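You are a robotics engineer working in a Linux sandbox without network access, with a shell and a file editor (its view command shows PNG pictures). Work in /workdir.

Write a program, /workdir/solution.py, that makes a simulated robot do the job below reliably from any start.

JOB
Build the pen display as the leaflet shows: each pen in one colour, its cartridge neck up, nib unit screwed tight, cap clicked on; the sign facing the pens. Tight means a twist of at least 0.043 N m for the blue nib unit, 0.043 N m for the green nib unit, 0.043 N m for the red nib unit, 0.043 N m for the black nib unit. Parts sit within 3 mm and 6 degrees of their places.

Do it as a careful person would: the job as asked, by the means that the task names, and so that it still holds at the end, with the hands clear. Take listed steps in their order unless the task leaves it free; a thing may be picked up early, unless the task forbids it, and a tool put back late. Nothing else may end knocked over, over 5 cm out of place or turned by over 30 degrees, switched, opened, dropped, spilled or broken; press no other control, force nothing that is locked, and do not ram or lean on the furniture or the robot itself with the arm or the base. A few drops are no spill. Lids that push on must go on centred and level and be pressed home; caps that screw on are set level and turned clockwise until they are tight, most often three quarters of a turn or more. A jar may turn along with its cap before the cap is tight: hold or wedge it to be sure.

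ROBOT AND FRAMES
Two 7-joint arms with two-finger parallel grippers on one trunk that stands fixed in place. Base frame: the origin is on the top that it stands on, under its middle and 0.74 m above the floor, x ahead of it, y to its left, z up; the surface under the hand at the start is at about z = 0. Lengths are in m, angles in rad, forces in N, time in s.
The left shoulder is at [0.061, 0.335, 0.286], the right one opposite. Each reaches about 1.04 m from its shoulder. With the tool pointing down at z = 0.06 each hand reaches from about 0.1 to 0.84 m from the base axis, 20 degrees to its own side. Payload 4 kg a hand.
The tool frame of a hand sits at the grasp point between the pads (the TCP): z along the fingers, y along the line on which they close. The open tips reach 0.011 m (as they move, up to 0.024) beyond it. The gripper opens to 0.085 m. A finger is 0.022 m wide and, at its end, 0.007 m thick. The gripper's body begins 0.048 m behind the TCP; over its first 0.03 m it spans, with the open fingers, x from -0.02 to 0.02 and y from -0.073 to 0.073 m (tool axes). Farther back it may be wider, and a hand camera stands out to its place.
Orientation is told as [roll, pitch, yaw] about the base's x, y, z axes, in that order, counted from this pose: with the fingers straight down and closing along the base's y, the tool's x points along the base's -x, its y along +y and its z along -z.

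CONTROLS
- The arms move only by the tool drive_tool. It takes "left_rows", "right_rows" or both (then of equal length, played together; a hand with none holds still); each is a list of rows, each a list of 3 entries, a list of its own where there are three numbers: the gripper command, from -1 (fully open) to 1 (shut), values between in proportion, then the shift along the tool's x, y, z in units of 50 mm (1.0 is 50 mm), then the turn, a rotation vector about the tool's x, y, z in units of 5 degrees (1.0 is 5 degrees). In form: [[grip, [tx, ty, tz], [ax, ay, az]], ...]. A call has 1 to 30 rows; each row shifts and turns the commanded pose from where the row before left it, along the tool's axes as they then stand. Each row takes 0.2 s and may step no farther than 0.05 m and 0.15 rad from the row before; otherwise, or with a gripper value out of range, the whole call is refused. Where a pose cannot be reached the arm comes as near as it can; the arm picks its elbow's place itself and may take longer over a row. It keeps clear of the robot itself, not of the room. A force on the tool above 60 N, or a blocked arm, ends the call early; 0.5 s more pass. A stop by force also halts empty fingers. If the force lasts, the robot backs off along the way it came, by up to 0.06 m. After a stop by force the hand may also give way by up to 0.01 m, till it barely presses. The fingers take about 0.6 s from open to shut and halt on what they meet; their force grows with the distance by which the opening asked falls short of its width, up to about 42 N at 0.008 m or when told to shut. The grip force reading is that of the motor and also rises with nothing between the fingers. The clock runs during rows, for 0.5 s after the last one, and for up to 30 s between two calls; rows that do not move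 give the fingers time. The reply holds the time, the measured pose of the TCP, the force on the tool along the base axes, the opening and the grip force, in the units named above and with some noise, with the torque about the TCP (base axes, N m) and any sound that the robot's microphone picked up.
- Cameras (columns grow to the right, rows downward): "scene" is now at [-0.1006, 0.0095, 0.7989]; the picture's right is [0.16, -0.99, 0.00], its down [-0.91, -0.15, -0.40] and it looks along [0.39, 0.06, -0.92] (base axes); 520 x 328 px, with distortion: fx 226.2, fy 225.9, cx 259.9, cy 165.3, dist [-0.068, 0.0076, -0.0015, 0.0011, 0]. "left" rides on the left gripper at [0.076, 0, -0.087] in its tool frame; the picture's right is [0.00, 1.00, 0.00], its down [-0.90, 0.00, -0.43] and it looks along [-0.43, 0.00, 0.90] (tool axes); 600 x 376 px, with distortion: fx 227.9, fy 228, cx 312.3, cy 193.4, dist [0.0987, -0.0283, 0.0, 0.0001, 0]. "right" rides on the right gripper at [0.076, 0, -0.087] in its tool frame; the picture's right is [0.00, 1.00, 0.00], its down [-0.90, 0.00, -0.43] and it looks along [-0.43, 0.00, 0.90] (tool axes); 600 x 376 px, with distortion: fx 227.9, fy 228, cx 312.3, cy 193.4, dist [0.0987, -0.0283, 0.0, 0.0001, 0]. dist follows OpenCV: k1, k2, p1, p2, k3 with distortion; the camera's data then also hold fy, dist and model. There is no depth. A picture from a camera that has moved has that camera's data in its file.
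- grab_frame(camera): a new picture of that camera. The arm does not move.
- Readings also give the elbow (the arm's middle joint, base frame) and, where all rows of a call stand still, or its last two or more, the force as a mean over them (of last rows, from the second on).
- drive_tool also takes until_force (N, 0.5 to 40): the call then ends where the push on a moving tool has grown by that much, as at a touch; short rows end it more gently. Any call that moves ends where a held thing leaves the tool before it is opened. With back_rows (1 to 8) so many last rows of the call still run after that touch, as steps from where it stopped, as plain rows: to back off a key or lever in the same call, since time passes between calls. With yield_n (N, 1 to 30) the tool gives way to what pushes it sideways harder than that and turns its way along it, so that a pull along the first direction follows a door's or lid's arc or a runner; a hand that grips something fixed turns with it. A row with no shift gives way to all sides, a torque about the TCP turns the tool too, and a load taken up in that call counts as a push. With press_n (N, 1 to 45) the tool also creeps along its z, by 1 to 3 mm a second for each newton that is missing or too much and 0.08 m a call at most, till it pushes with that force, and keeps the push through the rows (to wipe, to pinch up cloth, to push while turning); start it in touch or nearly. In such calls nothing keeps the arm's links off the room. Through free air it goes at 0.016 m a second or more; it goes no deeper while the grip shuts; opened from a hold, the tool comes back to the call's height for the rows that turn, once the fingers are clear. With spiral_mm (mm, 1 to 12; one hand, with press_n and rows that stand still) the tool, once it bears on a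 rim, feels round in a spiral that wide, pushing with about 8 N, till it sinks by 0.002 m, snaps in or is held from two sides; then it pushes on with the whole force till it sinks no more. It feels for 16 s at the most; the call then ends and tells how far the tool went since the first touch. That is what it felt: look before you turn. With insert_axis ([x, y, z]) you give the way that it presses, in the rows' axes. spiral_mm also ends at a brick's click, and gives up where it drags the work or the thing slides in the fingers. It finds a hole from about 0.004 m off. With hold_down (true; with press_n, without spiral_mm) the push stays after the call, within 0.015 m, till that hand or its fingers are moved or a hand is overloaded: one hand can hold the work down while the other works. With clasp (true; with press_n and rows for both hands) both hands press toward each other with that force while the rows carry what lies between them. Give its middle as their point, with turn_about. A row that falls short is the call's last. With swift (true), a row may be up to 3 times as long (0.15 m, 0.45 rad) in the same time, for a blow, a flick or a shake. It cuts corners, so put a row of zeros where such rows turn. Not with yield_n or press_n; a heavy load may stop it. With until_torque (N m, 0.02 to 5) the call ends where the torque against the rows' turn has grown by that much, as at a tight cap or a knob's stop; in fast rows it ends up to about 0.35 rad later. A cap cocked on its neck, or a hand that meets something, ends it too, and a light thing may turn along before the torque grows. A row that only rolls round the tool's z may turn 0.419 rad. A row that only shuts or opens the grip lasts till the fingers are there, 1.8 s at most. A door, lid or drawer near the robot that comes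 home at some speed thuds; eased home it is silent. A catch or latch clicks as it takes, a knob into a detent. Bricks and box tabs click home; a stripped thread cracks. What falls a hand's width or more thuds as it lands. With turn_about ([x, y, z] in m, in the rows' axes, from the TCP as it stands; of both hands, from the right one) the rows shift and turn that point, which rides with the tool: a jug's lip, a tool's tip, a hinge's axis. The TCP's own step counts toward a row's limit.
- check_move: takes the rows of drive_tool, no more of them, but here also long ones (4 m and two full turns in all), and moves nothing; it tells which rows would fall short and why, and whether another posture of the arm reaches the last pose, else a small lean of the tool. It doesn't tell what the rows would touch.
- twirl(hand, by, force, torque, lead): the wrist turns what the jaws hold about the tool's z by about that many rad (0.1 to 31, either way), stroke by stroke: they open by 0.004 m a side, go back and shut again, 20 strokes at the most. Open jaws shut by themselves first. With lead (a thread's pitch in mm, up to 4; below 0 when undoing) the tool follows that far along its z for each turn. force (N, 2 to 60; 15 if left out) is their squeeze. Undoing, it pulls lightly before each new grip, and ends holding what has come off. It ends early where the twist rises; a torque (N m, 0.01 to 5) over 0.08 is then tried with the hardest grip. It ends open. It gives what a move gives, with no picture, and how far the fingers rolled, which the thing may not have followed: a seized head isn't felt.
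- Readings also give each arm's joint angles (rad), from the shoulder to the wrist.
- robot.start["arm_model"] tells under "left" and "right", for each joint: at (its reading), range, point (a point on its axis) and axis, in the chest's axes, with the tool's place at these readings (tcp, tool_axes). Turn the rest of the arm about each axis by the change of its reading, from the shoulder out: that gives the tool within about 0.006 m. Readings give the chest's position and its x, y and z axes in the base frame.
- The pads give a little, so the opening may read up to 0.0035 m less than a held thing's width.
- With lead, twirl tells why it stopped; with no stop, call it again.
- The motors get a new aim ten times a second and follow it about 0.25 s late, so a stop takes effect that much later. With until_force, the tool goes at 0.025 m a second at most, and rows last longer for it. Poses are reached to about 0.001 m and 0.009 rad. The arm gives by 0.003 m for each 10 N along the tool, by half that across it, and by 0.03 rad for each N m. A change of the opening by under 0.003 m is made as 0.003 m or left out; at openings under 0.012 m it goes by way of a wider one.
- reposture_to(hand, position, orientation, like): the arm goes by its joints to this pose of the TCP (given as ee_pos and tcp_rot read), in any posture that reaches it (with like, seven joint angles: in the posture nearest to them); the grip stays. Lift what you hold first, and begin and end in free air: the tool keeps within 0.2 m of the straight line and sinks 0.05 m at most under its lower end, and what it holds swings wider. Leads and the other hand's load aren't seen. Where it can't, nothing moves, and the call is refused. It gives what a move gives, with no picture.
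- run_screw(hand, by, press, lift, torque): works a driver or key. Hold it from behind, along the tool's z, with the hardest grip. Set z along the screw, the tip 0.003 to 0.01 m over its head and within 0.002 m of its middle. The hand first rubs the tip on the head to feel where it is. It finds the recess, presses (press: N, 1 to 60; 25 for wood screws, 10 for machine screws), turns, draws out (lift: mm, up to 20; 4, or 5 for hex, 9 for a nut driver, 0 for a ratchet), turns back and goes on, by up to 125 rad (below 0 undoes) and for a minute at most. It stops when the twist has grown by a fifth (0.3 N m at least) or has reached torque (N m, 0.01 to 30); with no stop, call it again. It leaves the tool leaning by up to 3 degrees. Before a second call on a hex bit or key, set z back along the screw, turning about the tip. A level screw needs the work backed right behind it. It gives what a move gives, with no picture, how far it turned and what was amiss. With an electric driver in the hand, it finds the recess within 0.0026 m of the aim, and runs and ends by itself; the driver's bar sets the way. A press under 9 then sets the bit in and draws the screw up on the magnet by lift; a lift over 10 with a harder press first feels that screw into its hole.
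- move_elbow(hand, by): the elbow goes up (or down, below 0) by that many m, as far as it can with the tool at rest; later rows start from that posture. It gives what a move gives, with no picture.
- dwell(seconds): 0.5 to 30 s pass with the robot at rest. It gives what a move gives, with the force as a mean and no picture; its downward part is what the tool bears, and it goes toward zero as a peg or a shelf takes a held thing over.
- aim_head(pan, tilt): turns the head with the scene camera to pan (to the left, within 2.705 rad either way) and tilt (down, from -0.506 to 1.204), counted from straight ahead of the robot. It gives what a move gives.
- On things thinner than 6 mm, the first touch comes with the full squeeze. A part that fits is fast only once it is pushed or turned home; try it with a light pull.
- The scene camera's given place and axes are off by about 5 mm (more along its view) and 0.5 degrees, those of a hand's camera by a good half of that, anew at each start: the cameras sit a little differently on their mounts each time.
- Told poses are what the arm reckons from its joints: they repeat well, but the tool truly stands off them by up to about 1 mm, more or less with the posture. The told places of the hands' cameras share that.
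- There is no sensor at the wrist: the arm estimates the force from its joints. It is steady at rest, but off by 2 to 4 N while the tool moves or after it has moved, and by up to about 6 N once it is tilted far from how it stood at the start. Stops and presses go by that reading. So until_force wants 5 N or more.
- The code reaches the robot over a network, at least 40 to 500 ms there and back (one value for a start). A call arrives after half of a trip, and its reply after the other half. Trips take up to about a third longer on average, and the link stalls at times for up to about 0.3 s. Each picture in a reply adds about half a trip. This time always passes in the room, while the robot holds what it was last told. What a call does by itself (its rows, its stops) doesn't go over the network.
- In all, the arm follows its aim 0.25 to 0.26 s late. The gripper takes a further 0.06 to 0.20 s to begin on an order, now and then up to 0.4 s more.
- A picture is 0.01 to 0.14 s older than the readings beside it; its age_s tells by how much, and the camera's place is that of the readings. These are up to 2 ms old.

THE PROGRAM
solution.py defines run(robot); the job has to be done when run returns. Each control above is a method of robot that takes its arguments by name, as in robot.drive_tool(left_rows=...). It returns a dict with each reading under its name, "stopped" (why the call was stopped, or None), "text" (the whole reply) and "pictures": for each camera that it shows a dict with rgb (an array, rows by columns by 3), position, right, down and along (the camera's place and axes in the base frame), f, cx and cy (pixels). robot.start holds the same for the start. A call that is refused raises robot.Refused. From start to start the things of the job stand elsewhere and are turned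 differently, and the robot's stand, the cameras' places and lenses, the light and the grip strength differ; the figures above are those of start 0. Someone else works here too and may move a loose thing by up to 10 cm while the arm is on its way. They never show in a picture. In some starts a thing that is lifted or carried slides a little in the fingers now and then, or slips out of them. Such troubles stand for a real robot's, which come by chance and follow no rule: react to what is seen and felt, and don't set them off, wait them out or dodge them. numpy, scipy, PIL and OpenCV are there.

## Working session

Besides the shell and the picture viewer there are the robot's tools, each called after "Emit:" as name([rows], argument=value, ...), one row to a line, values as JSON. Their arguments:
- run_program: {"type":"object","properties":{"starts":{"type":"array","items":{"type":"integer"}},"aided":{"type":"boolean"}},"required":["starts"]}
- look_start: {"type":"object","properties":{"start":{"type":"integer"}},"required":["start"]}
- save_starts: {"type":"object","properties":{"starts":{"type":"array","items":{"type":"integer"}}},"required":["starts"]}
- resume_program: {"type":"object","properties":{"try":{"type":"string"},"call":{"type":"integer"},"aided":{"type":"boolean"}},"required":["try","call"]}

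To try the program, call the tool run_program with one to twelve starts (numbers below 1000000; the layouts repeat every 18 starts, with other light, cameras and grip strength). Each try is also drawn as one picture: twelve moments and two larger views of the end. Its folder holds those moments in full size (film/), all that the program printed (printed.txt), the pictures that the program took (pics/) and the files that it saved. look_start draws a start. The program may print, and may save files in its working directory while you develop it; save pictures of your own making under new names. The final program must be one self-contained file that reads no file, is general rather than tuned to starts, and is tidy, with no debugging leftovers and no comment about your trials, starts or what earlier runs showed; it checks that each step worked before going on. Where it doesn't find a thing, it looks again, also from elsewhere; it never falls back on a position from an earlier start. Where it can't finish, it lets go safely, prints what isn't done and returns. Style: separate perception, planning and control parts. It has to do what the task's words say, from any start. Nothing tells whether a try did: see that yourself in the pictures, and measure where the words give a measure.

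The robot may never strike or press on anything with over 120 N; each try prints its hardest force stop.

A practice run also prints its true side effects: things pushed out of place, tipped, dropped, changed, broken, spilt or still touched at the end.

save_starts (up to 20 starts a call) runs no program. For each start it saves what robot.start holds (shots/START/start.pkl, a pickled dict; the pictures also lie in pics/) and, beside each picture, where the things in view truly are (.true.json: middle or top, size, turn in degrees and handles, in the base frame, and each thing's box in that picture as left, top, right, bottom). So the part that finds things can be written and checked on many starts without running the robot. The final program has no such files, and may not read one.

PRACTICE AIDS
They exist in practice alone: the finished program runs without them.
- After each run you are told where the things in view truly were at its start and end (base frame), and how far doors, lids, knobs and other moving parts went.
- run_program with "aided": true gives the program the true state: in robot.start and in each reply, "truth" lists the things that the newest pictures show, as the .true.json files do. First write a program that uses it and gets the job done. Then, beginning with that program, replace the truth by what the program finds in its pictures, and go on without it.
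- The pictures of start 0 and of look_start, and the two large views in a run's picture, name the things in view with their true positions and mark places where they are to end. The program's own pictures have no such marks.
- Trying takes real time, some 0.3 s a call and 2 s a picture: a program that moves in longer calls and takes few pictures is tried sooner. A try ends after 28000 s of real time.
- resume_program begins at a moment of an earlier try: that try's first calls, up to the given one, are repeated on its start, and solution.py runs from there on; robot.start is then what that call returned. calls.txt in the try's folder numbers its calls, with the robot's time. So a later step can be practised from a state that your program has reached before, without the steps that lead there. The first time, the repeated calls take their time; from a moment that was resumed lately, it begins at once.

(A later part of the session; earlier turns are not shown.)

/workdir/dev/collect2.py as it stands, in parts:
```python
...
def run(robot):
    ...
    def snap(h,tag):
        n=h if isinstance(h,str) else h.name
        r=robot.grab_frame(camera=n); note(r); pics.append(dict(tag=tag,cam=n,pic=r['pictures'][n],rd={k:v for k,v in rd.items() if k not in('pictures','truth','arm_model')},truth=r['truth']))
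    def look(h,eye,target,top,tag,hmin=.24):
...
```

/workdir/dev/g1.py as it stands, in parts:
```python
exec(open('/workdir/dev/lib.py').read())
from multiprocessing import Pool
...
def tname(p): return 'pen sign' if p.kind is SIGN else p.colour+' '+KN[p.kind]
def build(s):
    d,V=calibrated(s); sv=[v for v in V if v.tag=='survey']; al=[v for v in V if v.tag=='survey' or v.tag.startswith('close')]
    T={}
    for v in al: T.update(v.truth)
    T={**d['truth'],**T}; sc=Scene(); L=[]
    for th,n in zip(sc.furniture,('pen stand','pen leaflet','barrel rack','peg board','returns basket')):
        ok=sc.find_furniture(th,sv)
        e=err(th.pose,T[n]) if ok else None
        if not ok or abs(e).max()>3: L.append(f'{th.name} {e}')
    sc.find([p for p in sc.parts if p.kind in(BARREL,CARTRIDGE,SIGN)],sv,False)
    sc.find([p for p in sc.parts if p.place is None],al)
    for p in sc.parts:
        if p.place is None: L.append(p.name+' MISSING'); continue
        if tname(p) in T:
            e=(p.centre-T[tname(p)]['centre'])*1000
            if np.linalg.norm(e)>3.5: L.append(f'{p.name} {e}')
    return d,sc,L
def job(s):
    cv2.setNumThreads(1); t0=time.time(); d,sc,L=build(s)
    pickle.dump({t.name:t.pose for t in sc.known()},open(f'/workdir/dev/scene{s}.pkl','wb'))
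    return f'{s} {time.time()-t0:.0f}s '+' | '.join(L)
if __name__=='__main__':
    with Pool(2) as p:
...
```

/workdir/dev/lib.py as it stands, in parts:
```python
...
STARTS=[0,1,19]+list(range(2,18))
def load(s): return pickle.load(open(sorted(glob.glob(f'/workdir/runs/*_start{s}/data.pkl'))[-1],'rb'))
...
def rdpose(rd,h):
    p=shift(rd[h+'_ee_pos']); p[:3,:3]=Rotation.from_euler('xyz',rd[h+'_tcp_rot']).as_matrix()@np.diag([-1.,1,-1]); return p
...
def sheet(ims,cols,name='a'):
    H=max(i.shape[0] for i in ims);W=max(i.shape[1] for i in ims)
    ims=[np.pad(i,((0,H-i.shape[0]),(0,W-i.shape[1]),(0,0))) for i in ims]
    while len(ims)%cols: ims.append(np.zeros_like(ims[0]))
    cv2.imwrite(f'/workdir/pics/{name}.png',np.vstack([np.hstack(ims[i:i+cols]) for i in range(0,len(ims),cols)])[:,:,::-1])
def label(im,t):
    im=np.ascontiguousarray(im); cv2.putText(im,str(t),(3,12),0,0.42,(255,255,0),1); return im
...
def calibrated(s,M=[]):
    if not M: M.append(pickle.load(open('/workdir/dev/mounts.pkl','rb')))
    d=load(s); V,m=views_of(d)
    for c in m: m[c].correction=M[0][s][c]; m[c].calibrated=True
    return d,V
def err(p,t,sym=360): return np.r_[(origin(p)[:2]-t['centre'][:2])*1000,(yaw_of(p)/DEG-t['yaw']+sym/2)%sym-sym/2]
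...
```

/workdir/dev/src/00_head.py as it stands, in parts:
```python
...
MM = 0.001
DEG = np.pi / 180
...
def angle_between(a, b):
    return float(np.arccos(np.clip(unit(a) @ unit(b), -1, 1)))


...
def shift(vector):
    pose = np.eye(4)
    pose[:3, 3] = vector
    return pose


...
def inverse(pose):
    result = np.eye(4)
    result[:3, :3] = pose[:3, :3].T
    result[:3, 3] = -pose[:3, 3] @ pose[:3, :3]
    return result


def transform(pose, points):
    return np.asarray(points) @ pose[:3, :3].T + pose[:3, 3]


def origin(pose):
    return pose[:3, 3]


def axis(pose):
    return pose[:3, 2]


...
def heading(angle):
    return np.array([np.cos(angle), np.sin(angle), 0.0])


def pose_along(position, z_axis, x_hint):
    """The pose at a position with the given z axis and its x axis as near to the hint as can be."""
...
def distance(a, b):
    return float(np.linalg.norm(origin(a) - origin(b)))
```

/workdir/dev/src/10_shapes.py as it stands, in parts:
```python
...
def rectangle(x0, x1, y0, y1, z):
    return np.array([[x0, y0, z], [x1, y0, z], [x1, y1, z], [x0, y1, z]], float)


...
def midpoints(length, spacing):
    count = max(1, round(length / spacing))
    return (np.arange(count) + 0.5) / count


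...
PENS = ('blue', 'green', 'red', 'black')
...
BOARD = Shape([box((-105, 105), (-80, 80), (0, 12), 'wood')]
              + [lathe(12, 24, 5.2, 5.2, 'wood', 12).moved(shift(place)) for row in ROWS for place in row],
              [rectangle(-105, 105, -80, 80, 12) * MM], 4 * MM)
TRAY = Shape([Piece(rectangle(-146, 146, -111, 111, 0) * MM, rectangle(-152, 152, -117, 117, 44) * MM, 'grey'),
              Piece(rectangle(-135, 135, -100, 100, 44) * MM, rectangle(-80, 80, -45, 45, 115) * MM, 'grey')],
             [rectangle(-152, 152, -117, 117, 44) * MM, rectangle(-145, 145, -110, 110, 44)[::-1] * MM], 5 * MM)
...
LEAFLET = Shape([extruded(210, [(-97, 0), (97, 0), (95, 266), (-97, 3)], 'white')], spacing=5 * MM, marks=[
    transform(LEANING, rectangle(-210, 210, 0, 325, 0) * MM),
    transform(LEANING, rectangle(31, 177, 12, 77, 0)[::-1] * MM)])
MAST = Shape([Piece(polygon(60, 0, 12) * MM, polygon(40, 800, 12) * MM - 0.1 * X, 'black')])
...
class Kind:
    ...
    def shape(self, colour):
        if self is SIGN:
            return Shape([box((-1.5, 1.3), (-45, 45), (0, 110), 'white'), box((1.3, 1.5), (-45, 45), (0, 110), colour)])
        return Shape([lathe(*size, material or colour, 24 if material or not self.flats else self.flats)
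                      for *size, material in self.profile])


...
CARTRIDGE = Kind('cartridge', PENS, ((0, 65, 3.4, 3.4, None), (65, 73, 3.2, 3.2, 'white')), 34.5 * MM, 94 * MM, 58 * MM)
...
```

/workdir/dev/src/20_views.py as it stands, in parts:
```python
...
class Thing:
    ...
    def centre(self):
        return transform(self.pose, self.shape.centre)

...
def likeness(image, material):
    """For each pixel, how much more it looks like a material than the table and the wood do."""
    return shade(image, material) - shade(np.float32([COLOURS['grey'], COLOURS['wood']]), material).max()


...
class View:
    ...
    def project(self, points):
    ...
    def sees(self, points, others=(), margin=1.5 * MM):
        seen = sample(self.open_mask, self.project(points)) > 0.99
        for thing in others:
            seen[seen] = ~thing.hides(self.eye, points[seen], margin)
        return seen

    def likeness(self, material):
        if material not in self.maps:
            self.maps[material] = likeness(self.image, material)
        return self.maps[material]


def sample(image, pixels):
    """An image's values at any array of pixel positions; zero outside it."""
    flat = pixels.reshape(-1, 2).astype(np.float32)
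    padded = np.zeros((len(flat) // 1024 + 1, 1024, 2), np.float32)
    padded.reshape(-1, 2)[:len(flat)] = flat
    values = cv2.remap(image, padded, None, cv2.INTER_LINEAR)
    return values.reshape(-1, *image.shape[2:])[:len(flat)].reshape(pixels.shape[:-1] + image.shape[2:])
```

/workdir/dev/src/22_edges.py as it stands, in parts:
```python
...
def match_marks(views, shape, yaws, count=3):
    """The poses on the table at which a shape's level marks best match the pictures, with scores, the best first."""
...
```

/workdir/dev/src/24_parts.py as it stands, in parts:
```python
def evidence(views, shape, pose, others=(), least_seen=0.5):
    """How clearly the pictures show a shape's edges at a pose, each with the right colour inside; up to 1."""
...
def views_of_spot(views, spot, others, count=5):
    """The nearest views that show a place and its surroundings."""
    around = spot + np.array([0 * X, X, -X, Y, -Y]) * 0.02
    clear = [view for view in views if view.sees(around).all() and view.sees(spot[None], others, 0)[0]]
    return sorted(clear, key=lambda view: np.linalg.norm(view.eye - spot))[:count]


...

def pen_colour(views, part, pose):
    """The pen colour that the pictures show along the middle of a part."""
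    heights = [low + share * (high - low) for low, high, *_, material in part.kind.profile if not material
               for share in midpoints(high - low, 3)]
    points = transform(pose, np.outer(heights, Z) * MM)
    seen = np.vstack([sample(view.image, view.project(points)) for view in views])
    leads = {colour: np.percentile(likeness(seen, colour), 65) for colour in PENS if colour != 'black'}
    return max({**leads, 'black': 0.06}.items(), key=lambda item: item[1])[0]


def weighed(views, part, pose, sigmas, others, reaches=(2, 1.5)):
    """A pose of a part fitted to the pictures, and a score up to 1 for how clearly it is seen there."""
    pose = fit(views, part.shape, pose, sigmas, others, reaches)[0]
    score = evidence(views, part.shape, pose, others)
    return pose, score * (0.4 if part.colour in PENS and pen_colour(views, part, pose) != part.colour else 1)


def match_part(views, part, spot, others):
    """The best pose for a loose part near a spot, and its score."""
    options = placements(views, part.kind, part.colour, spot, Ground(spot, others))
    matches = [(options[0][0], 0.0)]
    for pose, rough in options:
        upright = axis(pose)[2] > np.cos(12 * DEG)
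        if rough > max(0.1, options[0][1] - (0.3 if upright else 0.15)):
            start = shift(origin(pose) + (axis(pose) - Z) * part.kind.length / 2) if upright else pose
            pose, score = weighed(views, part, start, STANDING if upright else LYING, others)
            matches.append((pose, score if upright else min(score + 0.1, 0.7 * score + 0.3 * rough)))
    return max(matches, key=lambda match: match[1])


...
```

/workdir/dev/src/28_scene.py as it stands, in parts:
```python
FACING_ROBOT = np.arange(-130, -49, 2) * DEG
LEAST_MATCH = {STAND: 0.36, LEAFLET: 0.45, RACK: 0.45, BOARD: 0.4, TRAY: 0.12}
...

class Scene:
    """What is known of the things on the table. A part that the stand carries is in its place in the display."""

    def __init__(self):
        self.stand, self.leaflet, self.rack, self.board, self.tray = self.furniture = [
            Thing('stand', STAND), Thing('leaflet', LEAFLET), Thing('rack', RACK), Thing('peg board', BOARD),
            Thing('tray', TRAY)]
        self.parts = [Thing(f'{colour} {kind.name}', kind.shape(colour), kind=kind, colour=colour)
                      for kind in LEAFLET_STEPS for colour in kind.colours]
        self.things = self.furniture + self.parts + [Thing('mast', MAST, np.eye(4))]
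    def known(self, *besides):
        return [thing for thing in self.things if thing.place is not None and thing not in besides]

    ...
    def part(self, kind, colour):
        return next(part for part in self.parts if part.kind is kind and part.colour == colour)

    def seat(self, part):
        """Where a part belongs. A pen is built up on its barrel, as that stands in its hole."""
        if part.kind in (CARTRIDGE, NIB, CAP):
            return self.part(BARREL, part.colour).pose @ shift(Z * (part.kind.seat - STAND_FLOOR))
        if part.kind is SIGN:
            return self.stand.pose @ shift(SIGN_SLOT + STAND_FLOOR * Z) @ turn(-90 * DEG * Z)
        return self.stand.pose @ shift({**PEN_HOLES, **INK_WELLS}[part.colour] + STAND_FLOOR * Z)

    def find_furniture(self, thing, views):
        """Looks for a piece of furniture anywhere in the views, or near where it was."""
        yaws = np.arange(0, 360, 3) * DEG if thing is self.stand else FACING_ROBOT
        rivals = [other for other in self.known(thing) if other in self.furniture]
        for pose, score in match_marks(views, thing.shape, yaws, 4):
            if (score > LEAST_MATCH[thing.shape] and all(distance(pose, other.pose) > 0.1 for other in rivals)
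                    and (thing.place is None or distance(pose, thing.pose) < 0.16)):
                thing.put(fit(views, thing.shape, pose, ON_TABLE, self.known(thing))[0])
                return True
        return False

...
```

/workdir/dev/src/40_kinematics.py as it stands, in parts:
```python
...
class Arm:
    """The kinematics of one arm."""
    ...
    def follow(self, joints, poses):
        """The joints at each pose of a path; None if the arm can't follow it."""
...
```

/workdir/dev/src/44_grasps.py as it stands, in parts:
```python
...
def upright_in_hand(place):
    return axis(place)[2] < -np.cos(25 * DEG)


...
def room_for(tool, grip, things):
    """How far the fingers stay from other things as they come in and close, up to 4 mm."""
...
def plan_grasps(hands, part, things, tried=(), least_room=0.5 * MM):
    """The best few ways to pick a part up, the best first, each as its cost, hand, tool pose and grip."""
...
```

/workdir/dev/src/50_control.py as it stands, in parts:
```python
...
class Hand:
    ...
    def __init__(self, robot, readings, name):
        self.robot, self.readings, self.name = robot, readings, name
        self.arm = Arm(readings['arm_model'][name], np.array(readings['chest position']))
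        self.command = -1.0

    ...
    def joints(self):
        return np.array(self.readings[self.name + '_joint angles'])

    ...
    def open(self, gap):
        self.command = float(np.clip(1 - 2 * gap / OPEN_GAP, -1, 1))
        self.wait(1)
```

View /workdir/start0/pics/000_scene.png

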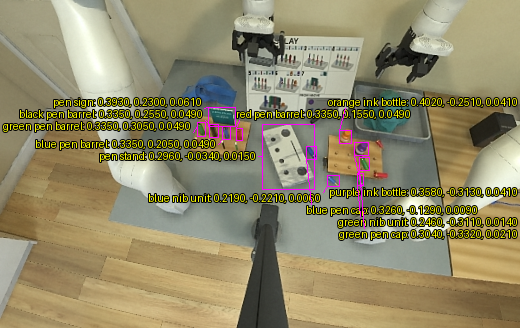

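```bash
cd /workdir; export OMP_NUM_THREADS=1 OPENBLAS_NUM_THREADS=1
python - <<'E'
import re
p='dev/src/28_scene.py'; s=open(p).read()
s=s.replace('''class Scene:
''','''def footprint(shape, pose):
    corners = rectangle(shape.low[0], shape.high[0], shape.low[1], shape.high[1], 0)
    return np.float32(transform(pose, corners)[:, :2] / MM)


class Scene:
''')
s=s.replace('''        rivals = [other for other in self.known(thing) if other in self.furniture]
        for pose, score in match_marks(views, thing.shape, yaws, 4):
            if (score > LEAST_MATCH[thing.shape] and all(distance(pose, other.pose) > 0.1 for other in rivals)
                    and (thing.place is None or distance(pose, thing.pose) < 0.16)):
''','''        taken = [footprint(other.shape, other.pose) for other in self.known(thing) if other in self.furniture]
        for pose, score in match_marks(views, thing.shape, yaws, 12):
            shared = sum(cv2.intersectConvexConvex(footprint(thing.shape, pose), other)[0] for other in taken)
            near = thing.place is None or distance(pose, thing.pose) < 0.16
            if score > LEAST_MATCH[thing.shape] and shared * MM ** 2 < 0.002 and near:
''')
open(p,'w').write(s)
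E
cat > dev/g2.py <<'E'
exec(open('/workdir/dev/g1.py').read().split("if __name__")[0])
def job(s):
    cv2.setNumThreads(1)
    d,V=calibrated(s); sv=[v for v in V if v.tag=='survey']
    T=dict(d['truth']); sc=Scene(); L=[]
    for th,n in zip(sc.furniture,('pen stand','pen leaflet','barrel rack','peg board','returns basket')):
        ok=sc.find_furniture(th,sv)
        e=err(th.pose,T[n]) if ok else None
        if not ok or abs(e).max()>3: L.append(f'{th.name} {e}')
    L.append('tray-board %s'%(np.array(T['returns basket']['centre'])-T['peg board']['centre']))
    L.append(str([(round(sc_,2),err(p,T['returns basket']).round(0).tolist()) for p,sc_ in match_marks(sv,TRAY,FACING_ROBOT,4)]))
    return f'{s} '+' | '.join(L)
with Pool(2) as p:
    for r in p.imap(job,STARTS): print(r)
E
python dev/g2.py
```

```text
0 tray [-4.45  0.08 -0.21] | tray-board [ 0.23 -0.15  0.01] | [(0.23, [-5.0, 1.0, 0.0]), (0.2, [-233.0, -14.0, 0.0]), (0.15, [-5.0, 49.0, 0.0]), (0.12, [-233.0, 109.0, 0.0])]
1 tray-board [ 0.23 -0.14  0.01] | [(0.46, [-4.0, 3.0, 0.0]), (0.23, [-4.0, 90.0, 0.0]), (0.18, [-232.0, -24.0, 0.0]), (0.17, [-16.0, -297.0, 0.0])]
19 tray-board [ 0.23 -0.14  0.01] | [(0.4, [-4.0, 0.0, 0.0]), (0.19, [-232.0, -24.0, 0.0]), (0.15, [-4.0, 300.0, 0.0]), (0.15, [-16.0, -297.0, 0.0])]
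2 leaflet [1.64 3.58 0.17] | tray [-1.01  3.34  0.33] | tray-board [ 0.23 -0.15  0.01] | [(0.2, [-3.0, 5.0, 0.0]), (0.17, [-231.0, -19.0, 0.0]), (0.13, [-3.0, 74.0, 2.0]), (0.1, [-231.0, 119.0, 2.0])]
3 tray [-3.05  4.3  -0.16] | tray-board [ 0.23 -0.14  0.01] | [(0.14, [-5.0, 7.0, 0.0]), (0.11, [-77.0, 229.0, 2.0]), (0.11, [-80.0, 301.0, 2.0]), (0.11, [-74.0, 7.0, 0.0])]
4 leaflet [ 0.5  -5.59 -0.24] | tray None | tray-board [ 0.23 -0.14  0.01] | [(0.12, [-14.0, 7.0, 0.0]), (0.1, [-59.0, 7.0, 0.0]), (0.1, [-233.0, 178.0, -4.0]), (0.1, [-230.0, 127.0, 0.0])]
5 leaflet [ 0.06  3.46 -0.34] | tray [-3.09  2.32 -0.05] | tray-board [ 0.23 -0.15  0.01] | [(0.24, [-5.0, 3.0, 0.0]), (0.2, [-233.0, -27.0, 0.0]), (0.14, [-233.0, -84.0, 0.0]), (0.14, [-233.0, 114.0, 0.0])]
6 tray [-3.09  2.24 -0.14] | tray-board [ 0.23 -0.15  0.01] | [(0.18, [-233.0, -1.0, 0.0]), (0.18, [-5.0, 2.0, 0.0]), (0.15, [-233.0, 119.0, 0.0]), (0.1, [61.0, 416.0, 0.0])]
7 tray None | tray-board [ 0.23 -0.15  0.01] | [(0.15, [-233.0, -22.0, 0.0]), (0.11, [-5.0, -1.0, -2.0]), (0.1, [-299.0, -22.0, 0.0]), (0.1, [67.0, 386.0, 2.0])]
8 peg board [3.07 0.06 0.14] | tray [0.02 3.19 0.16] | tray-board [ 0.23 -0.15  0.01] | [(0.23, [-2.0, 4.0, 0.0]), (0.18, [-230.0, -14.0, 0.0]), (0.14, [-56.0, 301.0, 2.0]), (0.12, [-227.0, 73.0, -2.0])]
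9 tray-board [ 0.23 -0.15  0.01] | [(0.3, [-3.0, 2.0, 0.0]), (0.18, [-231.0, -19.0, 0.0]), (0.14, [-3.0, 44.0, 0.0]), (0.13, [-18.0, -295.0, 0.0])]
10 tray [-2.08  3.19  0.25] | tray-board [ 0.23 -0.15  0.01] | [(0.21, [-2.0, 3.0, 0.0]), (0.16, [-230.0, -24.0, 0.0]), (0.12, [-2.0, 54.0, 0.0]), (0.12, [-80.0, 3.0, 0.0])]
11 tray [-3.59  2.26  0.02] | tray-board [ 0.23 -0.15  0.01] | [(0.16, [-233.0, -1.0, 0.0]), (0.16, [-5.0, 5.0, 0.0]), (0.1, [-233.0, 122.0, 0.0]), (0.1, [-92.0, 2.0, 0.0])]
12 tray-board [ 0.23 -0.14  0.01] | [(0.25, [-5.0, 0.0, 0.0]), (0.17, [-233.0, -27.0, 0.0]), (0.15, [-233.0, 27.0, 0.0]), (0.13, [-56.0, 0.0, 0.0])]
13 tray [-4.11  2.72  0.01] | tray-board [ 0.23 -0.14  0.01] | [(0.23, [-6.0, 4.0, 0.0]), (0.16, [-57.0, 4.0, 0.0]), (0.14, [-234.0, 4.0, 0.0]), (0.12, [-237.0, 70.0, 0.0])]
14 stand [-24.64 -18.71  -0.9 ] | tray [-2.78  3.78  0.16] | tray-board [ 0.23 -0.15  0.01] | [(0.14, [-71.0, 302.0, -2.0]), (0.13, [-5.0, 5.0, 0.0]), (0.13, [-233.0, 2.0, 0.0]), (0.13, [-68.0, 419.0, -2.0])]
15 tray-board [ 0.23 -0.15  0.01] | [(0.27, [-3.0, 4.0, 0.0]), (0.19, [-231.0, -11.0, 0.0]), (0.15, [-6.0, 52.0, 2.0]), (0.13, [-231.0, 136.0, 0.0])]
16 tray-board [ 0.23 -0.15  0.01] | [(0.17, [-2.0, 2.0, 0.0]), (0.17, [-230.0, -1.0, 0.0]), (0.12, [-230.0, 62.0, 0.0]), (0.12, [-2.0, 113.0, 0.0])]
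17 tray [-2.99  4.03  0.  ] | tray-board [ 0.23 -0.15  0.01] | [(0.16, [-233.0, -1.0, 0.0]), (0.15, [-5.0, 5.0, 0.0]), (0.1, [-134.0, 698.0, -2.0]), (0.1, [-110.0, 302.0, 0.0])]
```

```bash
cd /workdir; export OMP_NUM_THREADS=1 OPENBLAS_NUM_THREADS=1
cat > dev/g3.py <<'E'
exec(open('/workdir/dev/g1.py').read().split("if __name__")[0])
def job(s):
    cv2.setNumThreads(1)
    d,V=calibrated(s); sv=[v for v in V if v.tag=='survey']; rv=[v for v in V if v.tag in('survey','rack')]
    T={}
    for v in rv: T.update(v.truth)
    T={**d['truth'],**T}; sc=Scene(); L=[]
    for th in sc.furniture[:3]: sc.find_furniture(th,sv)
    for c in PENS:
        p=sc.part(CARTRIDGE,c); pose=shift(np.array(T[tname(p)]['centre'])-Z*.0365)
        near=views_of_spot(rv,transform(pose,p.kind.length*Z),sc.known())
        pose,score=weighed(near,p,pose,STANDING,sc.known(),(3,2,1.5))
        ev=evidence(near,p.shape,pose,sc.known())
        pts=transform(pose,np.outer(np.arange(22,63,3),Z)*MM)
        seen=np.vstack([sample(v.image,v.project(pts)) for v in near])
        L.append(f'{c} {len(near)} {score:.2f} {ev:.2f} '+str(np.array([np.percentile(likeness(seen,k),65) for k in PENS]))+str(np.median(seen,0).round().astype(int)))
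    return f'{s} '+' | '.join(L)
with Pool(2) as p:
    for r in p.imap(job,STARTS): print(r)
E
python dev/g3.py
```

```text
0 blue 5 0.27 0.67 [ 0.15 -0.15 -0.18  0.28][ 88  69 107] | green 5 0.29 0.73 [-0.3   0.11 -0.22  0.02][ 93 107  55] | red 5 0.68 0.68 [-0.77 -0.57  0.32 -0.24][126  55  31] | black 5 0.71 0.71 [-0.44 -0.21  0.04  0.19][74 51 29]
1 blue 3 0.72 0.72 [ 0.17 -0.14 -0.21  0.55][45 41 59] | green 3 0.15 0.36 [-0.5  -0.05 -0.18  0.17][61 66 28] | red 3 0.56 0.56 [-0.8  -0.62  0.27  0.04][80 27 20] | black 3 0.64 0.64 [-0.59 -0.3   0.04  0.25][59 38 18]
19 blue 4 0.71 0.71 [ 0.13 -0.11 -0.22  0.52][48 44 57] | green 5 0.22 0.56 [-0.26 -0.   -0.18  0.1 ][ 64 100  50] | red 5 0.55 0.55 [-0.76 -0.55  0.3   0.01][95 33 23] | black 4 0.66 0.66 [-0.55 -0.26  0.04  0.28][64 47 28]
2 blue 5 0.63 0.63 [ 0.2  -0.15 -0.27 -0.14][129 116 171] | green 5 0.26 0.66 [-0.17  0.01 -0.19  0.04][101 107  61] | red 5 0.55 0.55 [-0.49 -0.49  0.37 -0.47][212  76  69] | black 5 0.24 0.61 [-0.38 -0.19  0.07 -0.11][138 100  72]
3 blue 5 0.74 0.74 [ 0.28 -0.16 -0.31  0.05][ 74  76 121] | green 5 0.26 0.65 [-0.29  0.06 -0.19  0.05][ 98 110  61] | red 5 0.72 0.72 [-0.77 -0.65  0.4  -0.27][152  58  48] | black 5 0.71 0.71 [-0.47 -0.23  0.05  0.17][90 65 42]
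4 blue 5 0.73 0.73 [ 0.22 -0.15 -0.25  0.14][ 87  74 111] | green 5 0.27 0.67 [-0.28  0.04 -0.19  0.04][101 106  60] | red 5 0.71 0.71 [-0.74 -0.58  0.37 -0.19][137  57  43] | black 5 0.71 0.71 [-0.43 -0.2   0.05  0.17][91 65 44]
5 blue 5 0.75 0.75 [ 0.21 -0.14 -0.27  0.13][ 64  64 111] | green 5 0.28 0.71 [-0.33  0.08 -0.21  0.04][ 88 102  53] | red 5 0.67 0.67 [-0.75 -0.61  0.27 -0.23][126  50  30] | black 5 0.70 0.70 [-0.49 -0.23  0.04  0.18][76 54 31]
6 blue 5 0.28 0.70 [ 0.12 -0.14 -0.18  0.18][ 96  82 109] | green 5 0.26 0.65 [-0.31  0.02 -0.15  0.01][103 104  58] | red 5 0.65 0.65 [-0.65 -0.43  0.34 -0.17][147  63  45] | black 5 0.69 0.69 [-0.46 -0.21  0.04  0.14][79 57 35]
7 blue 5 0.29 0.72 [ 0.1  -0.14 -0.2   0.2 ][ 86  77 101] | green 5 0.24 0.59 [-0.35 -0.01 -0.14  0.06][97 98 49] | red 5 0.66 0.66 [-0.75 -0.51  0.33 -0.19][140  58  39] | black 5 0.69 0.69 [-0.5  -0.25  0.04  0.16][78 57 32]
8 blue 5 0.58 0.58 [ 0.23 -0.14 -0.14  0.14][103  78  83] | green 5 0.63 0.63 [-0.21  0.25 -0.36 -0.23][147 201 116] | red 5 0.70 0.70 [-0.66 -0.49  0.31 -0.19][144  66  51] | black 5 0.63 0.63 [-0.43 -0.22  0.06  0.04][112  76  39]
9 blue 5 0.76 0.76 [ 0.25 -0.14 -0.3   0.21][ 72  73 128] | green 5 0.77 0.77 [-0.23  0.23 -0.23  0.01][ 73 113  59] | red 5 0.64 0.64 [-0.87 -0.69  0.32 -0.26][130  48  34] | black 5 0.71 0.71 [-0.36 -0.15  0.03  0.18][76 53 26]
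10 blue 5 0.29 0.73 [ 0.16 -0.14 -0.21  0.11][ 84  70 109] | green 5 0.27 0.69 [-0.35  0.04 -0.19  0.06][91 98 50] | red 5 0.65 0.65 [-0.77 -0.56  0.27 -0.18][124  54  35] | black 5 0.69 0.69 [-0.51 -0.24  0.04  0.16][77 54 32]
11 blue 5 0.75 0.75 [ 0.26 -0.17 -0.33  0.11][ 72  71 111] | green 5 0.26 0.65 [-0.3   0.07 -0.18  0.05][ 93 100  58] | red 5 0.66 0.66 [-0.76 -0.61  0.37 -0.2 ][139  51  38] | black 5 0.71 0.71 [-0.46 -0.22  0.04  0.18][72 50 24]
12 blue 5 0.25 0.64 [ 0.04 -0.14 -0.08  0.27][81 64 81] | green 5 0.23 0.57 [-0.33  0.02 -0.14  0.02][ 94 101  52] | red 4 0.62 0.62 [-0.88 -0.67  0.2  -0.21][126  47  30] | black 5 0.64 0.64 [-0.57 -0.28  0.03  0.08][81 57 28]
13 blue 5 0.28 0.71 [ 0.1  -0.12 -0.19  0.29][ 86  67 101] | green 5 0.25 0.64 [-0.13  0.02 -0.18  0.04][111 107  66] | red 5 0.69 0.69 [-0.75 -0.58  0.33 -0.23][141  59  43] | black 5 0.69 0.69 [-0.27 -0.11  0.05  0.13][98 72 48]
14 blue 5 0.72 0.72 [ 0.22 -0.15 -0.31  0.05][ 91  86 129] | green 5 0.27 0.68 [-0.25  0.06 -0.17  0.01][ 99 110  60] | red 5 0.66 0.66 [-0.71 -0.58  0.37 -0.22][152  55  46] | black 5 0.70 0.70 [-0.43 -0.2   0.04  0.2 ][83 62 39]
15 blue 5 0.61 0.61 [ 0.16 -0.15 -0.2   0.14][104  91 143] | green 5 0.26 0.65 [-0.29  0.12 -0.21 -0.02][105 115  61] | red 5 0.66 0.66 [-0.6  -0.56  0.29 -0.3 ][170  48  42] | black 5 0.26 0.64 [-0.36 -0.17  0.08  0.02][108  73  50]
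16 blue 5 0.28 0.70 [ 0.04 -0.12 -0.14  0.26][82 70 89] | green 5 0.25 0.62 [-0.38 -0.01 -0.14  0.04][94 97 49] | red 5 0.65 0.65 [-0.74 -0.53  0.27 -0.17][130  55  37] | black 5 0.68 0.68 [-0.52 -0.25  0.04  0.16][77 52 31]
17 blue 5 0.72 0.72 [ 0.21 -0.14 -0.28  0.09][ 91  84 120] | green 5 0.26 0.66 [-0.27  0.06 -0.17  0.01][ 98 110  63] | red 5 0.65 0.65 [-0.72 -0.59  0.39 -0.23][155  56  48] | black 5 0.70 0.70 [-0.44 -0.2   0.04  0.19][76 53 35]
```

```bash
cd /workdir; export OMP_NUM_THREADS=1 OPENBLAS_NUM_THREADS=1
python - <<'E'
p='dev/src/24_parts.py'; s=open(p).read()
a=s.index('def pen_colour'); b=s.index('def match_part')
s=s[:a]+'''def colour_lead(views, part, pose, others):
    """By how much the middle of a pen part looks more like its own colour than like that of any other pen."""
    heights = [low + share * (high - low) for low, high, *_, material in part.kind.profile if not material
               for share in midpoints(high - low, 3)]
    points = transform(pose, np.outer(heights, Z) * MM)
    seen = np.vstack([sample(view.image, view.project(points[view.sees(points, others, 0)])) for view in views])
    if not len(seen):
        return 0.0
    leads = {colour: 0.06 if colour == 'black' else np.percentile(likeness(seen, colour), 65) for colour in PENS}
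    return leads.pop(part.colour) - max(leads.values())


def weighed(views, part, pose, sigmas, others, reaches=(2, 1.5)):
    """A pose of a part fitted to the pictures, and a score up to 1 for how clearly it is seen there."""
    pose = fit(views, part.shape, pose, sigmas, others, reaches)[0]
    lead = colour_lead(views, part, pose, others) if part.colour in PENS else 0
    doubt = lead * (2 if part.kind is CARTRIDGE else 6)
    return pose, evidence(views, part.shape, pose, others) * np.clip(1 + doubt, 0.4, 1)


'''+s[b:]
open(p,'w').write(s)
E
sed -i "s/sc.find(\[p for p in sc.parts if p.kind in(BARREL,CARTRIDGE,SIGN)\],sv,False)/sc.find([p for p in sc.parts if p.kind in(BARREL,CARTRIDGE,SIGN)],[v for v in V if v.tag in('survey','rack')],False)/" dev/g1.py
time python dev/g1.py
```

```text
0 24s tray [-4.45  0.08 -0.21]
1 22s 
19 22s 
2 22s leaflet [1.64 3.58 0.17] | tray [-1.01  3.34  0.33] | black nib unit [3.81 0.7  2.33]
3 23s tray [-3.05  4.3  -0.16]
4 23s leaflet [ 0.5  -5.59 -0.24] | tray None
5 24s leaflet [ 0.06  3.46 -0.34] | tray [-3.09  2.32 -0.05]
6 23s tray [-3.09  2.24 -0.14]
7 26s tray None
8 31s peg board [3.07 0.06 0.14] | tray [0.02 3.19 0.16]
9 23s 
10 25s tray [-2.08  3.19  0.25]
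11 27s tray [-3.59  2.26  0.02]
12 25s purple ink bottle [-64.7    3.16   0.69]
13 26s tray [-4.11  2.72  0.01]
14 34s stand [-24.64 -18.71  -0.9 ] | tray [-2.78  3.78  0.16] | black cap [ 5.8  -4.62  0.33]
15 23s 
16 33s 
17 26s tray [-2.99  4.03  0.  ]
real	4m3.324s
user	7m52.154s
sys	0m4.215s
```

```bash
cd /workdir; export OMP_NUM_THREADS=1 OPENBLAS_NUM_THREADS=1
cat > dev/g4.py <<'E'
exec(open('/workdir/dev/lib.py').read())
from multiprocessing import Pool
class Fake:
    def __init__(s,st,name):
        s.name=name; s.side=1 if name=='left' else -1
        s.arm=Arm(st['arm_model'][name],np.array(st['chest position']))
        s.joints=np.array(st[name+'_joint angles']); s.pose=rdpose(st,name); s.gap=0.03; s.held=None
        s.home=pose_along([.33,s.side*.3,.36],-Z,X)
        s.parking=pose_along([.27,s.side*.56,.36],-Z,heading(180*DEG-s.side*20*DEG))
    def go(s,poses):
        s.joints=s.arm.follow(s.joints,poses)[-1]; s.pose=poses[-1]
def scene(s):
    P=pickle.load(open(f'/workdir/dev/scene{s}.pkl','rb')); sc=Scene()
    for t in sc.things:
        if t.name in P: t.put(P[t.name])
    return sc
def job(s):
    st=load(s)['start']; sc=scene(s); H=[Fake(st,n) for n in('left','right')]; H[0].other,H[1].other=H[1],H[0]
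    L=[]
    for p in sc.parts:
        t0=time.time(); G=plan_grasps(H,p,sc.known(p)); dt=time.time()-t0
        if not G: 
            G=plan_grasps(H,p,sc.known(p),least_room=-2*MM)
            L.append(f'{p.name} NONE {p.centre*1000} tilt {angle_between(axis(p.pose),Z)/DEG:.0f} relaxed {len(G)} ({dt:.0f}s)')
        else:
            c,h,tool,g=G[0]; room=room_for(tool,g,sc.known(p))
            top=upright_in_hand(inverse(g.tool))
            if c>4 or dt>4 or not g.useful: L.append(f'{p.name} c{c:.1f} {h.name[0]} {"top" if top else "side"} {"" if g.useful else "USELESS"} room {room*1000:.1f} tilt {angle_between(axis(p.pose),Z)/DEG:.0f} z{p.centre[2]*1000:.0f} ({dt:.0f}s)')
        p.put(sc.seat(p),sc.stand)
    return f'{s}: '+'\n    '.join(L)
if __name__=='__main__':
  with Pool(2) as p:
    for r in p.imap(job,[int(a) for a in sys.argv[1:]] or STARTS): print(r)
E
time python dev/g4.py
```

```text
0: red cartridge c6.4 r top  room 4.0 tilt 1 z44 (0s)
    blue nib unit c8.3 l side  room 2.9 tilt 101 z8 (4s)
    green nib unit c7.2 l side  room 3.8 tilt 78 z15 (3s)
    black nib unit NONE [ 284.75 -184.55    8.3 ] tilt 101 relaxed 12 (5s)
    red cap c15.6 r side USELESS room 4.0 tilt 92 z22 (3s)
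    black cap c14.4 r side USELESS room 3.6 tilt 90 z9 (2s)
1: blue barrel c6.2 r top  room 4.0 tilt 0 z49 (0s)
    green barrel NONE [235.54 405.73  48.68] tilt 0 relaxed 0 (0s)
    red barrel c5.2 r top  room 4.0 tilt 2 z49 (0s)
    black barrel NONE [235.58 355.64  48.64] tilt 0 relaxed 0 (0s)
    blue cartridge NONE [183.2  354.26  43.63] tilt 1 relaxed 0 (0s)
    green cartridge c5.1 r top  room 4.0 tilt 2 z43 (0s)
    red cartridge NONE [183.37 405.48  43.19] tilt 1 relaxed 0 (0s)
    black cartridge c6.1 r top  room 4.0 tilt 1 z43 (0s)
    blue nib unit c19.0 r side USELESS room 1.4 tilt 73 z17 (4s)
    green nib unit c6.5 r side  room 3.0 tilt 99 z18 (3s)
    black nib unit NONE [ 135.31 -266.14    6.02] tilt 101 relaxed 12 (2s)
    green cap c4.5 r side  room 4.0 tilt 88 z21 (3s)
    red cap c4.1 r side  room 3.7 tilt 71 z17 (2s)
19: blue barrel c6.3 r top  room 3.9 tilt 2 z50 (0s)
    green barrel NONE [235.62 404.31  49.42] tilt 1 relaxed 0 (0s)
    red barrel c5.1 r top  room 4.0 tilt 1 z49 (0s)
    black barrel NONE [235.93 354.92  49.12] tilt 1 relaxed 0 (0s)
    blue cartridge c7.8 r top  room 4.0 tilt 2 z44 (0s)
    green cartridge c5.1 r top  room 4.0 tilt 1 z43 (0s)
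    red cartridge NONE [183.62 405.01  43.32] tilt 1 relaxed 0 (0s)
    black cartridge c6.1 r top  room 4.0 tilt 1 z43 (0s)
    blue nib unit c19.5 r side USELESS room 1.1 tilt 65 z19 (3s)
    green nib unit c7.1 r side  room 2.5 tilt 99 z19 (3s)
    black nib unit NONE [ 135.6  -265.69    6.63] tilt 102 relaxed 12 (3s)
    green cap c4.4 r side  room 4.0 tilt 89 z21 (3s)
    black cap c4.3 r side  room 2.9 tilt 89 z22 (2s)
2: red cartridge c4.1 r top  room 4.0 tilt 1 z42 (0s)
    blue nib unit NONE [ 359.46 -524.72    5.94] tilt 101 relaxed 12 (3s)
    green nib unit c11.0 r side  room 1.5 tilt 102 z7 (3s)
    red nib unit c8.5 r side  room 1.6 tilt 82 z12 (3s)
    blue cap NONE [ 285.23 -374.99   35.79] tilt 1 relaxed 0 (0s)
    green cap c6.3 r side  room 0.9 tilt 92 z21 (7s)
    red cap c13.9 l side  room 3.4 tilt 90 z21 (4s)
    black cap c14.7 r side USELESS room 3.6 tilt 91 z21 (3s)
3: red nib unit c13.2 l side  room 1.2 tilt 85 z11 (4s)
    black nib unit c6.9 r side  room 1.4 tilt 85 z11 (5s)
    blue cap NONE [ 319.59 -415.88   20.93] tilt 90 relaxed 12 (6s)
    black cap c8.6 r side  room 0.5 tilt 89 z21 (4s)
4: blue nib unit c8.4 r side  room 1.6 tilt 101 z6 (3s)
    red nib unit NONE [ 401.68 -572.09    7.35] tilt 99 relaxed 12 (3s)
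    black nib unit c16.0 r side USELESS room 3.1 tilt 99 z7 (2s)
    green cap c13.1 r side USELESS room 3.5 tilt 89 z22 (3s)
    red cap c8.3 r side  room 0.6 tilt 91 z22 (2s)
    purple ink bottle c3.7 r side  room 4.0 tilt 91 z16 (5s)
5: green nib unit NONE [ 241.25 -455.3     6.55] tilt 102 relaxed 1 (2s)
    red nib unit c4.5 r side  room 2.9 tilt 100 z7 (4s)
    blue cap c14.4 r side USELESS room 4.0 tilt 90 z22 (4s)
    green cap c7.6 r side  room 0.5 tilt 90 z21 (3s)
    red cap c6.4 r side  room 1.6 tilt 92 z22 (2s)
    black cap c16.9 r side USELESS room 2.5 tilt 89 z10 (4s)
6: blue nib unit c8.8 r side  room 0.7 tilt 102 z19 (5s)
    green nib unit c4.2 r side  room 4.0 tilt 101 z7 (3s)
    black nib unit NONE [ 300.41 -338.07   18.62] tilt 98 relaxed 12 (6s)
    black cap NONE [ 235.88 -319.12    9.63] tilt 89 relaxed 12 (6s)
    purple ink bottle c6.7 r side  room 1.2 tilt 92 z17 (2s)
7: blue nib unit NONE [ 399.77 -312.44   18.73] tilt 95 relaxed 12 (5s)
    green nib unit c8.0 r side  room 0.7 tilt 102 z17 (3s)
    blue cap c12.9 r side USELESS room 3.8 tilt 90 z21 (3s)
    green cap c5.5 r side  room 3.2 tilt 90 z10 (2s)
    red cap c5.6 r side  room 1.8 tilt 89 z10 (1s)
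    black cap c6.3 r side  room 1.0 tilt 89 z21 (3s)
8: red cartridge c6.4 r top  room 4.0 tilt 1 z43 (0s)
    blue nib unit c5.6 r side  room 2.5 tilt 99 z7 (3s)
    red nib unit c17.4 r side USELESS room 2.7 tilt 101 z6 (9s)
    black nib unit c15.7 l side  room 0.8 tilt 101 z7 (5s)
    blue cap c6.1 r side  room 0.8 tilt 90 z21 (4s)
    purple ink bottle c4.3 r side  room 4.0 tilt 91 z17 (1s)
    orange ink bottle c11.0 r side  room 2.1 tilt 88 z17 (4s)
9: blue cartridge c6.4 r top  room 4.0 tilt 1 z43 (0s)
    green cartridge c4.1 r top  room 4.0 tilt 1 z43 (0s)
    red cartridge NONE [248.98 352.14  43.53] tilt 1 relaxed 0 (0s)
    black cartridge c5.1 r top  room 4.0 tilt 1 z43 (0s)
    blue nib unit c22.3 l side USELESS room 2.1 tilt 100 z6 (5s)
    green nib unit NONE [ 384.8  -288.97    5.46] tilt 101 relaxed 0 (4s)
    red nib unit c8.9 r side  room 0.6 tilt 100 z17 (3s)
    blue cap c8.3 r side  room 0.8 tilt 90 z21 (3s)
    green cap c6.3 l side  room 4.0 tilt 89 z9 (3s)
    red cap c17.9 r side USELESS room 0.6 tilt 90 z20 (7s)
10: green nib unit c22.2 r side USELESS room 0.6 tilt 80 z13 (7s)
    red nib unit NONE [ 425.82 -219.1     6.44] tilt 101 relaxed 0 (6s)
    blue cap c16.1 r side USELESS room 0.9 tilt 90 z22 (7s)
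    black cap c6.2 r side  room 1.2 tilt 91 z22 (3s)
11: blue nib unit c8.6 r side  room 0.7 tilt 100 z18 (2s)
    green nib unit c17.5 l side  room 0.6 tilt 101 z6 (4s)
    red nib unit c17.7 l side  room 1.0 tilt 100 z7 (4s)
    black nib unit c9.3 l side  room 3.2 tilt 80 z13 (2s)
12: black cartridge c6.1 r top  room 4.0 tilt 1 z45 (0s)
    green nib unit c4.1 r side  room 3.3 tilt 99 z6 (2s)
    red nib unit c10.3 r side  room 0.6 tilt 100 z7 (2s)
13: green nib unit c7.3 r side  room 0.6 tilt 100 z7 (3s)
    red nib unit c4.0 r side  room 4.0 tilt 100 z6 (4s)
    black nib unit NONE [ 197.69 -471.84    6.35] tilt 99 relaxed 0 (4s)
    green cap c22.2 r side USELESS room 0.5 tilt 90 z21 (5s)
    purple ink bottle NONE [ 207.73 -406.68   41.07] tilt 0 relaxed 0 (0s)
14: green nib unit c7.9 r side  room 0.6 tilt 82 z12 (5s)
    black nib unit NONE [ 376.99 -269.      6.1 ] tilt 99 relaxed 0 (4s)
    blue cap c5.6 r side  room 2.1 tilt 90 z20 (3s)
    red cap c8.3 l side  room 4.0 tilt 90 z9 (4s)
15: green barrel c6.7 r top  room 3.9 tilt 0 z50 (0s)
    blue cartridge c5.1 r top  room 4.0 tilt 1 z44 (0s)
    red cartridge c6.1 r top  room 4.0 tilt 2 z44 (0s)
    black cartridge c4.1 r top  room 4.0 tilt 2 z44 (0s)
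    blue nib unit c9.4 r side  room 0.7 tilt 101 z17 (5s)
    green nib unit c14.3 l side  room 0.7 tilt 101 z6 (3s)
    red nib unit c23.1 l side USELESS room 0.9 tilt 101 z18 (6s)
    black nib unit c23.5 l side USELESS room 0.7 tilt 98 z18 (6s)
    blue cap c12.4 l side  room 1.7 tilt 89 z20 (4s)
    green cap NONE [ 265.95 -176.46    8.48] tilt 89 relaxed 12 (7s)
    black cap c5.2 r side  room 2.5 tilt 91 z20 (3s)
16: blue nib unit c19.2 r side USELESS room 1.5 tilt 100 z6 (3s)
    red nib unit c8.2 r side  room 0.7 tilt 102 z6 (1s)
    black nib unit c5.4 r side  room 1.2 tilt 101 z18 (3s)
    red cap c16.7 r side USELESS room 2.8 tilt 91 z21 (4s)
    black cap c7.6 r side  room 1.3 tilt 89 z10 (3s)
    orange ink bottle c10.0 r side  room 0.8 tilt 94 z17 (5s)
17: green nib unit c25.4 l side USELESS room 1.5 tilt 100 z18 (7s)
    red nib unit c4.5 r side  room 1.9 tilt 100 z18 (3s)
    black nib unit c8.3 r side  room 1.0 tilt 100 z18 (5s)
    black cap NONE [ 316.61 -276.45    8.59] tilt 89 relaxed 12 (7s)
real	4m16.605s
user	7m56.815s
sys	0m0.450s
```

```bash
cd /workdir; export OMP_NUM_THREADS=1 OPENBLAS_NUM_THREADS=1
cat > dev/g5.py <<'E'
exec(open('/workdir/dev/g4.py').read().split("if __name__")[0])
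def top(sc,c=None,S=1.0,W=400,H=400,extra=()):
    c=origin(sc.board.pose) if c is None else c
    im=np.full((H,W,3),150,np.uint8)
    def px(P): return np.round(np.c_[W/2-(P[:,1]-c[1])*1000*S,H/2-(P[:,0]-c[0])*1000*S]*16).astype(np.int32)
    L=[]
    for t in sc.known():
        if t.shape in(MAST,LEAFLET): continue
        for pc in (t.shape.pieces[:1] if t.shape is TRAY else t.shape.pieces):
            P=transform(t.pose,pc.corners); col=np.array(COLOURS[pc.material])*(0.7 if t.shape is TRAY or (t.shape is BOARD and P[:,2].max()>.02) else 1)
            L.append((P[:,2].max(),P,col))
    for z,P,col in sorted(L,key=lambda x:x[0]):
        cv2.fillConvexPoly(im,cv2.convexHull(px(P)),tuple(map(int,col)),cv2.LINE_AA,4)
    for P,col in extra: cv2.polylines(im,[cv2.convexHull(px(P))],True,col,1,cv2.LINE_AA,4)
    return im
if __name__=='__main__':
    sheet([label(top(scene(s),S=.9,W=370,H=330),s) for s in range(18)],5)
E
python dev/g5.py
```

```text
(no output)
```

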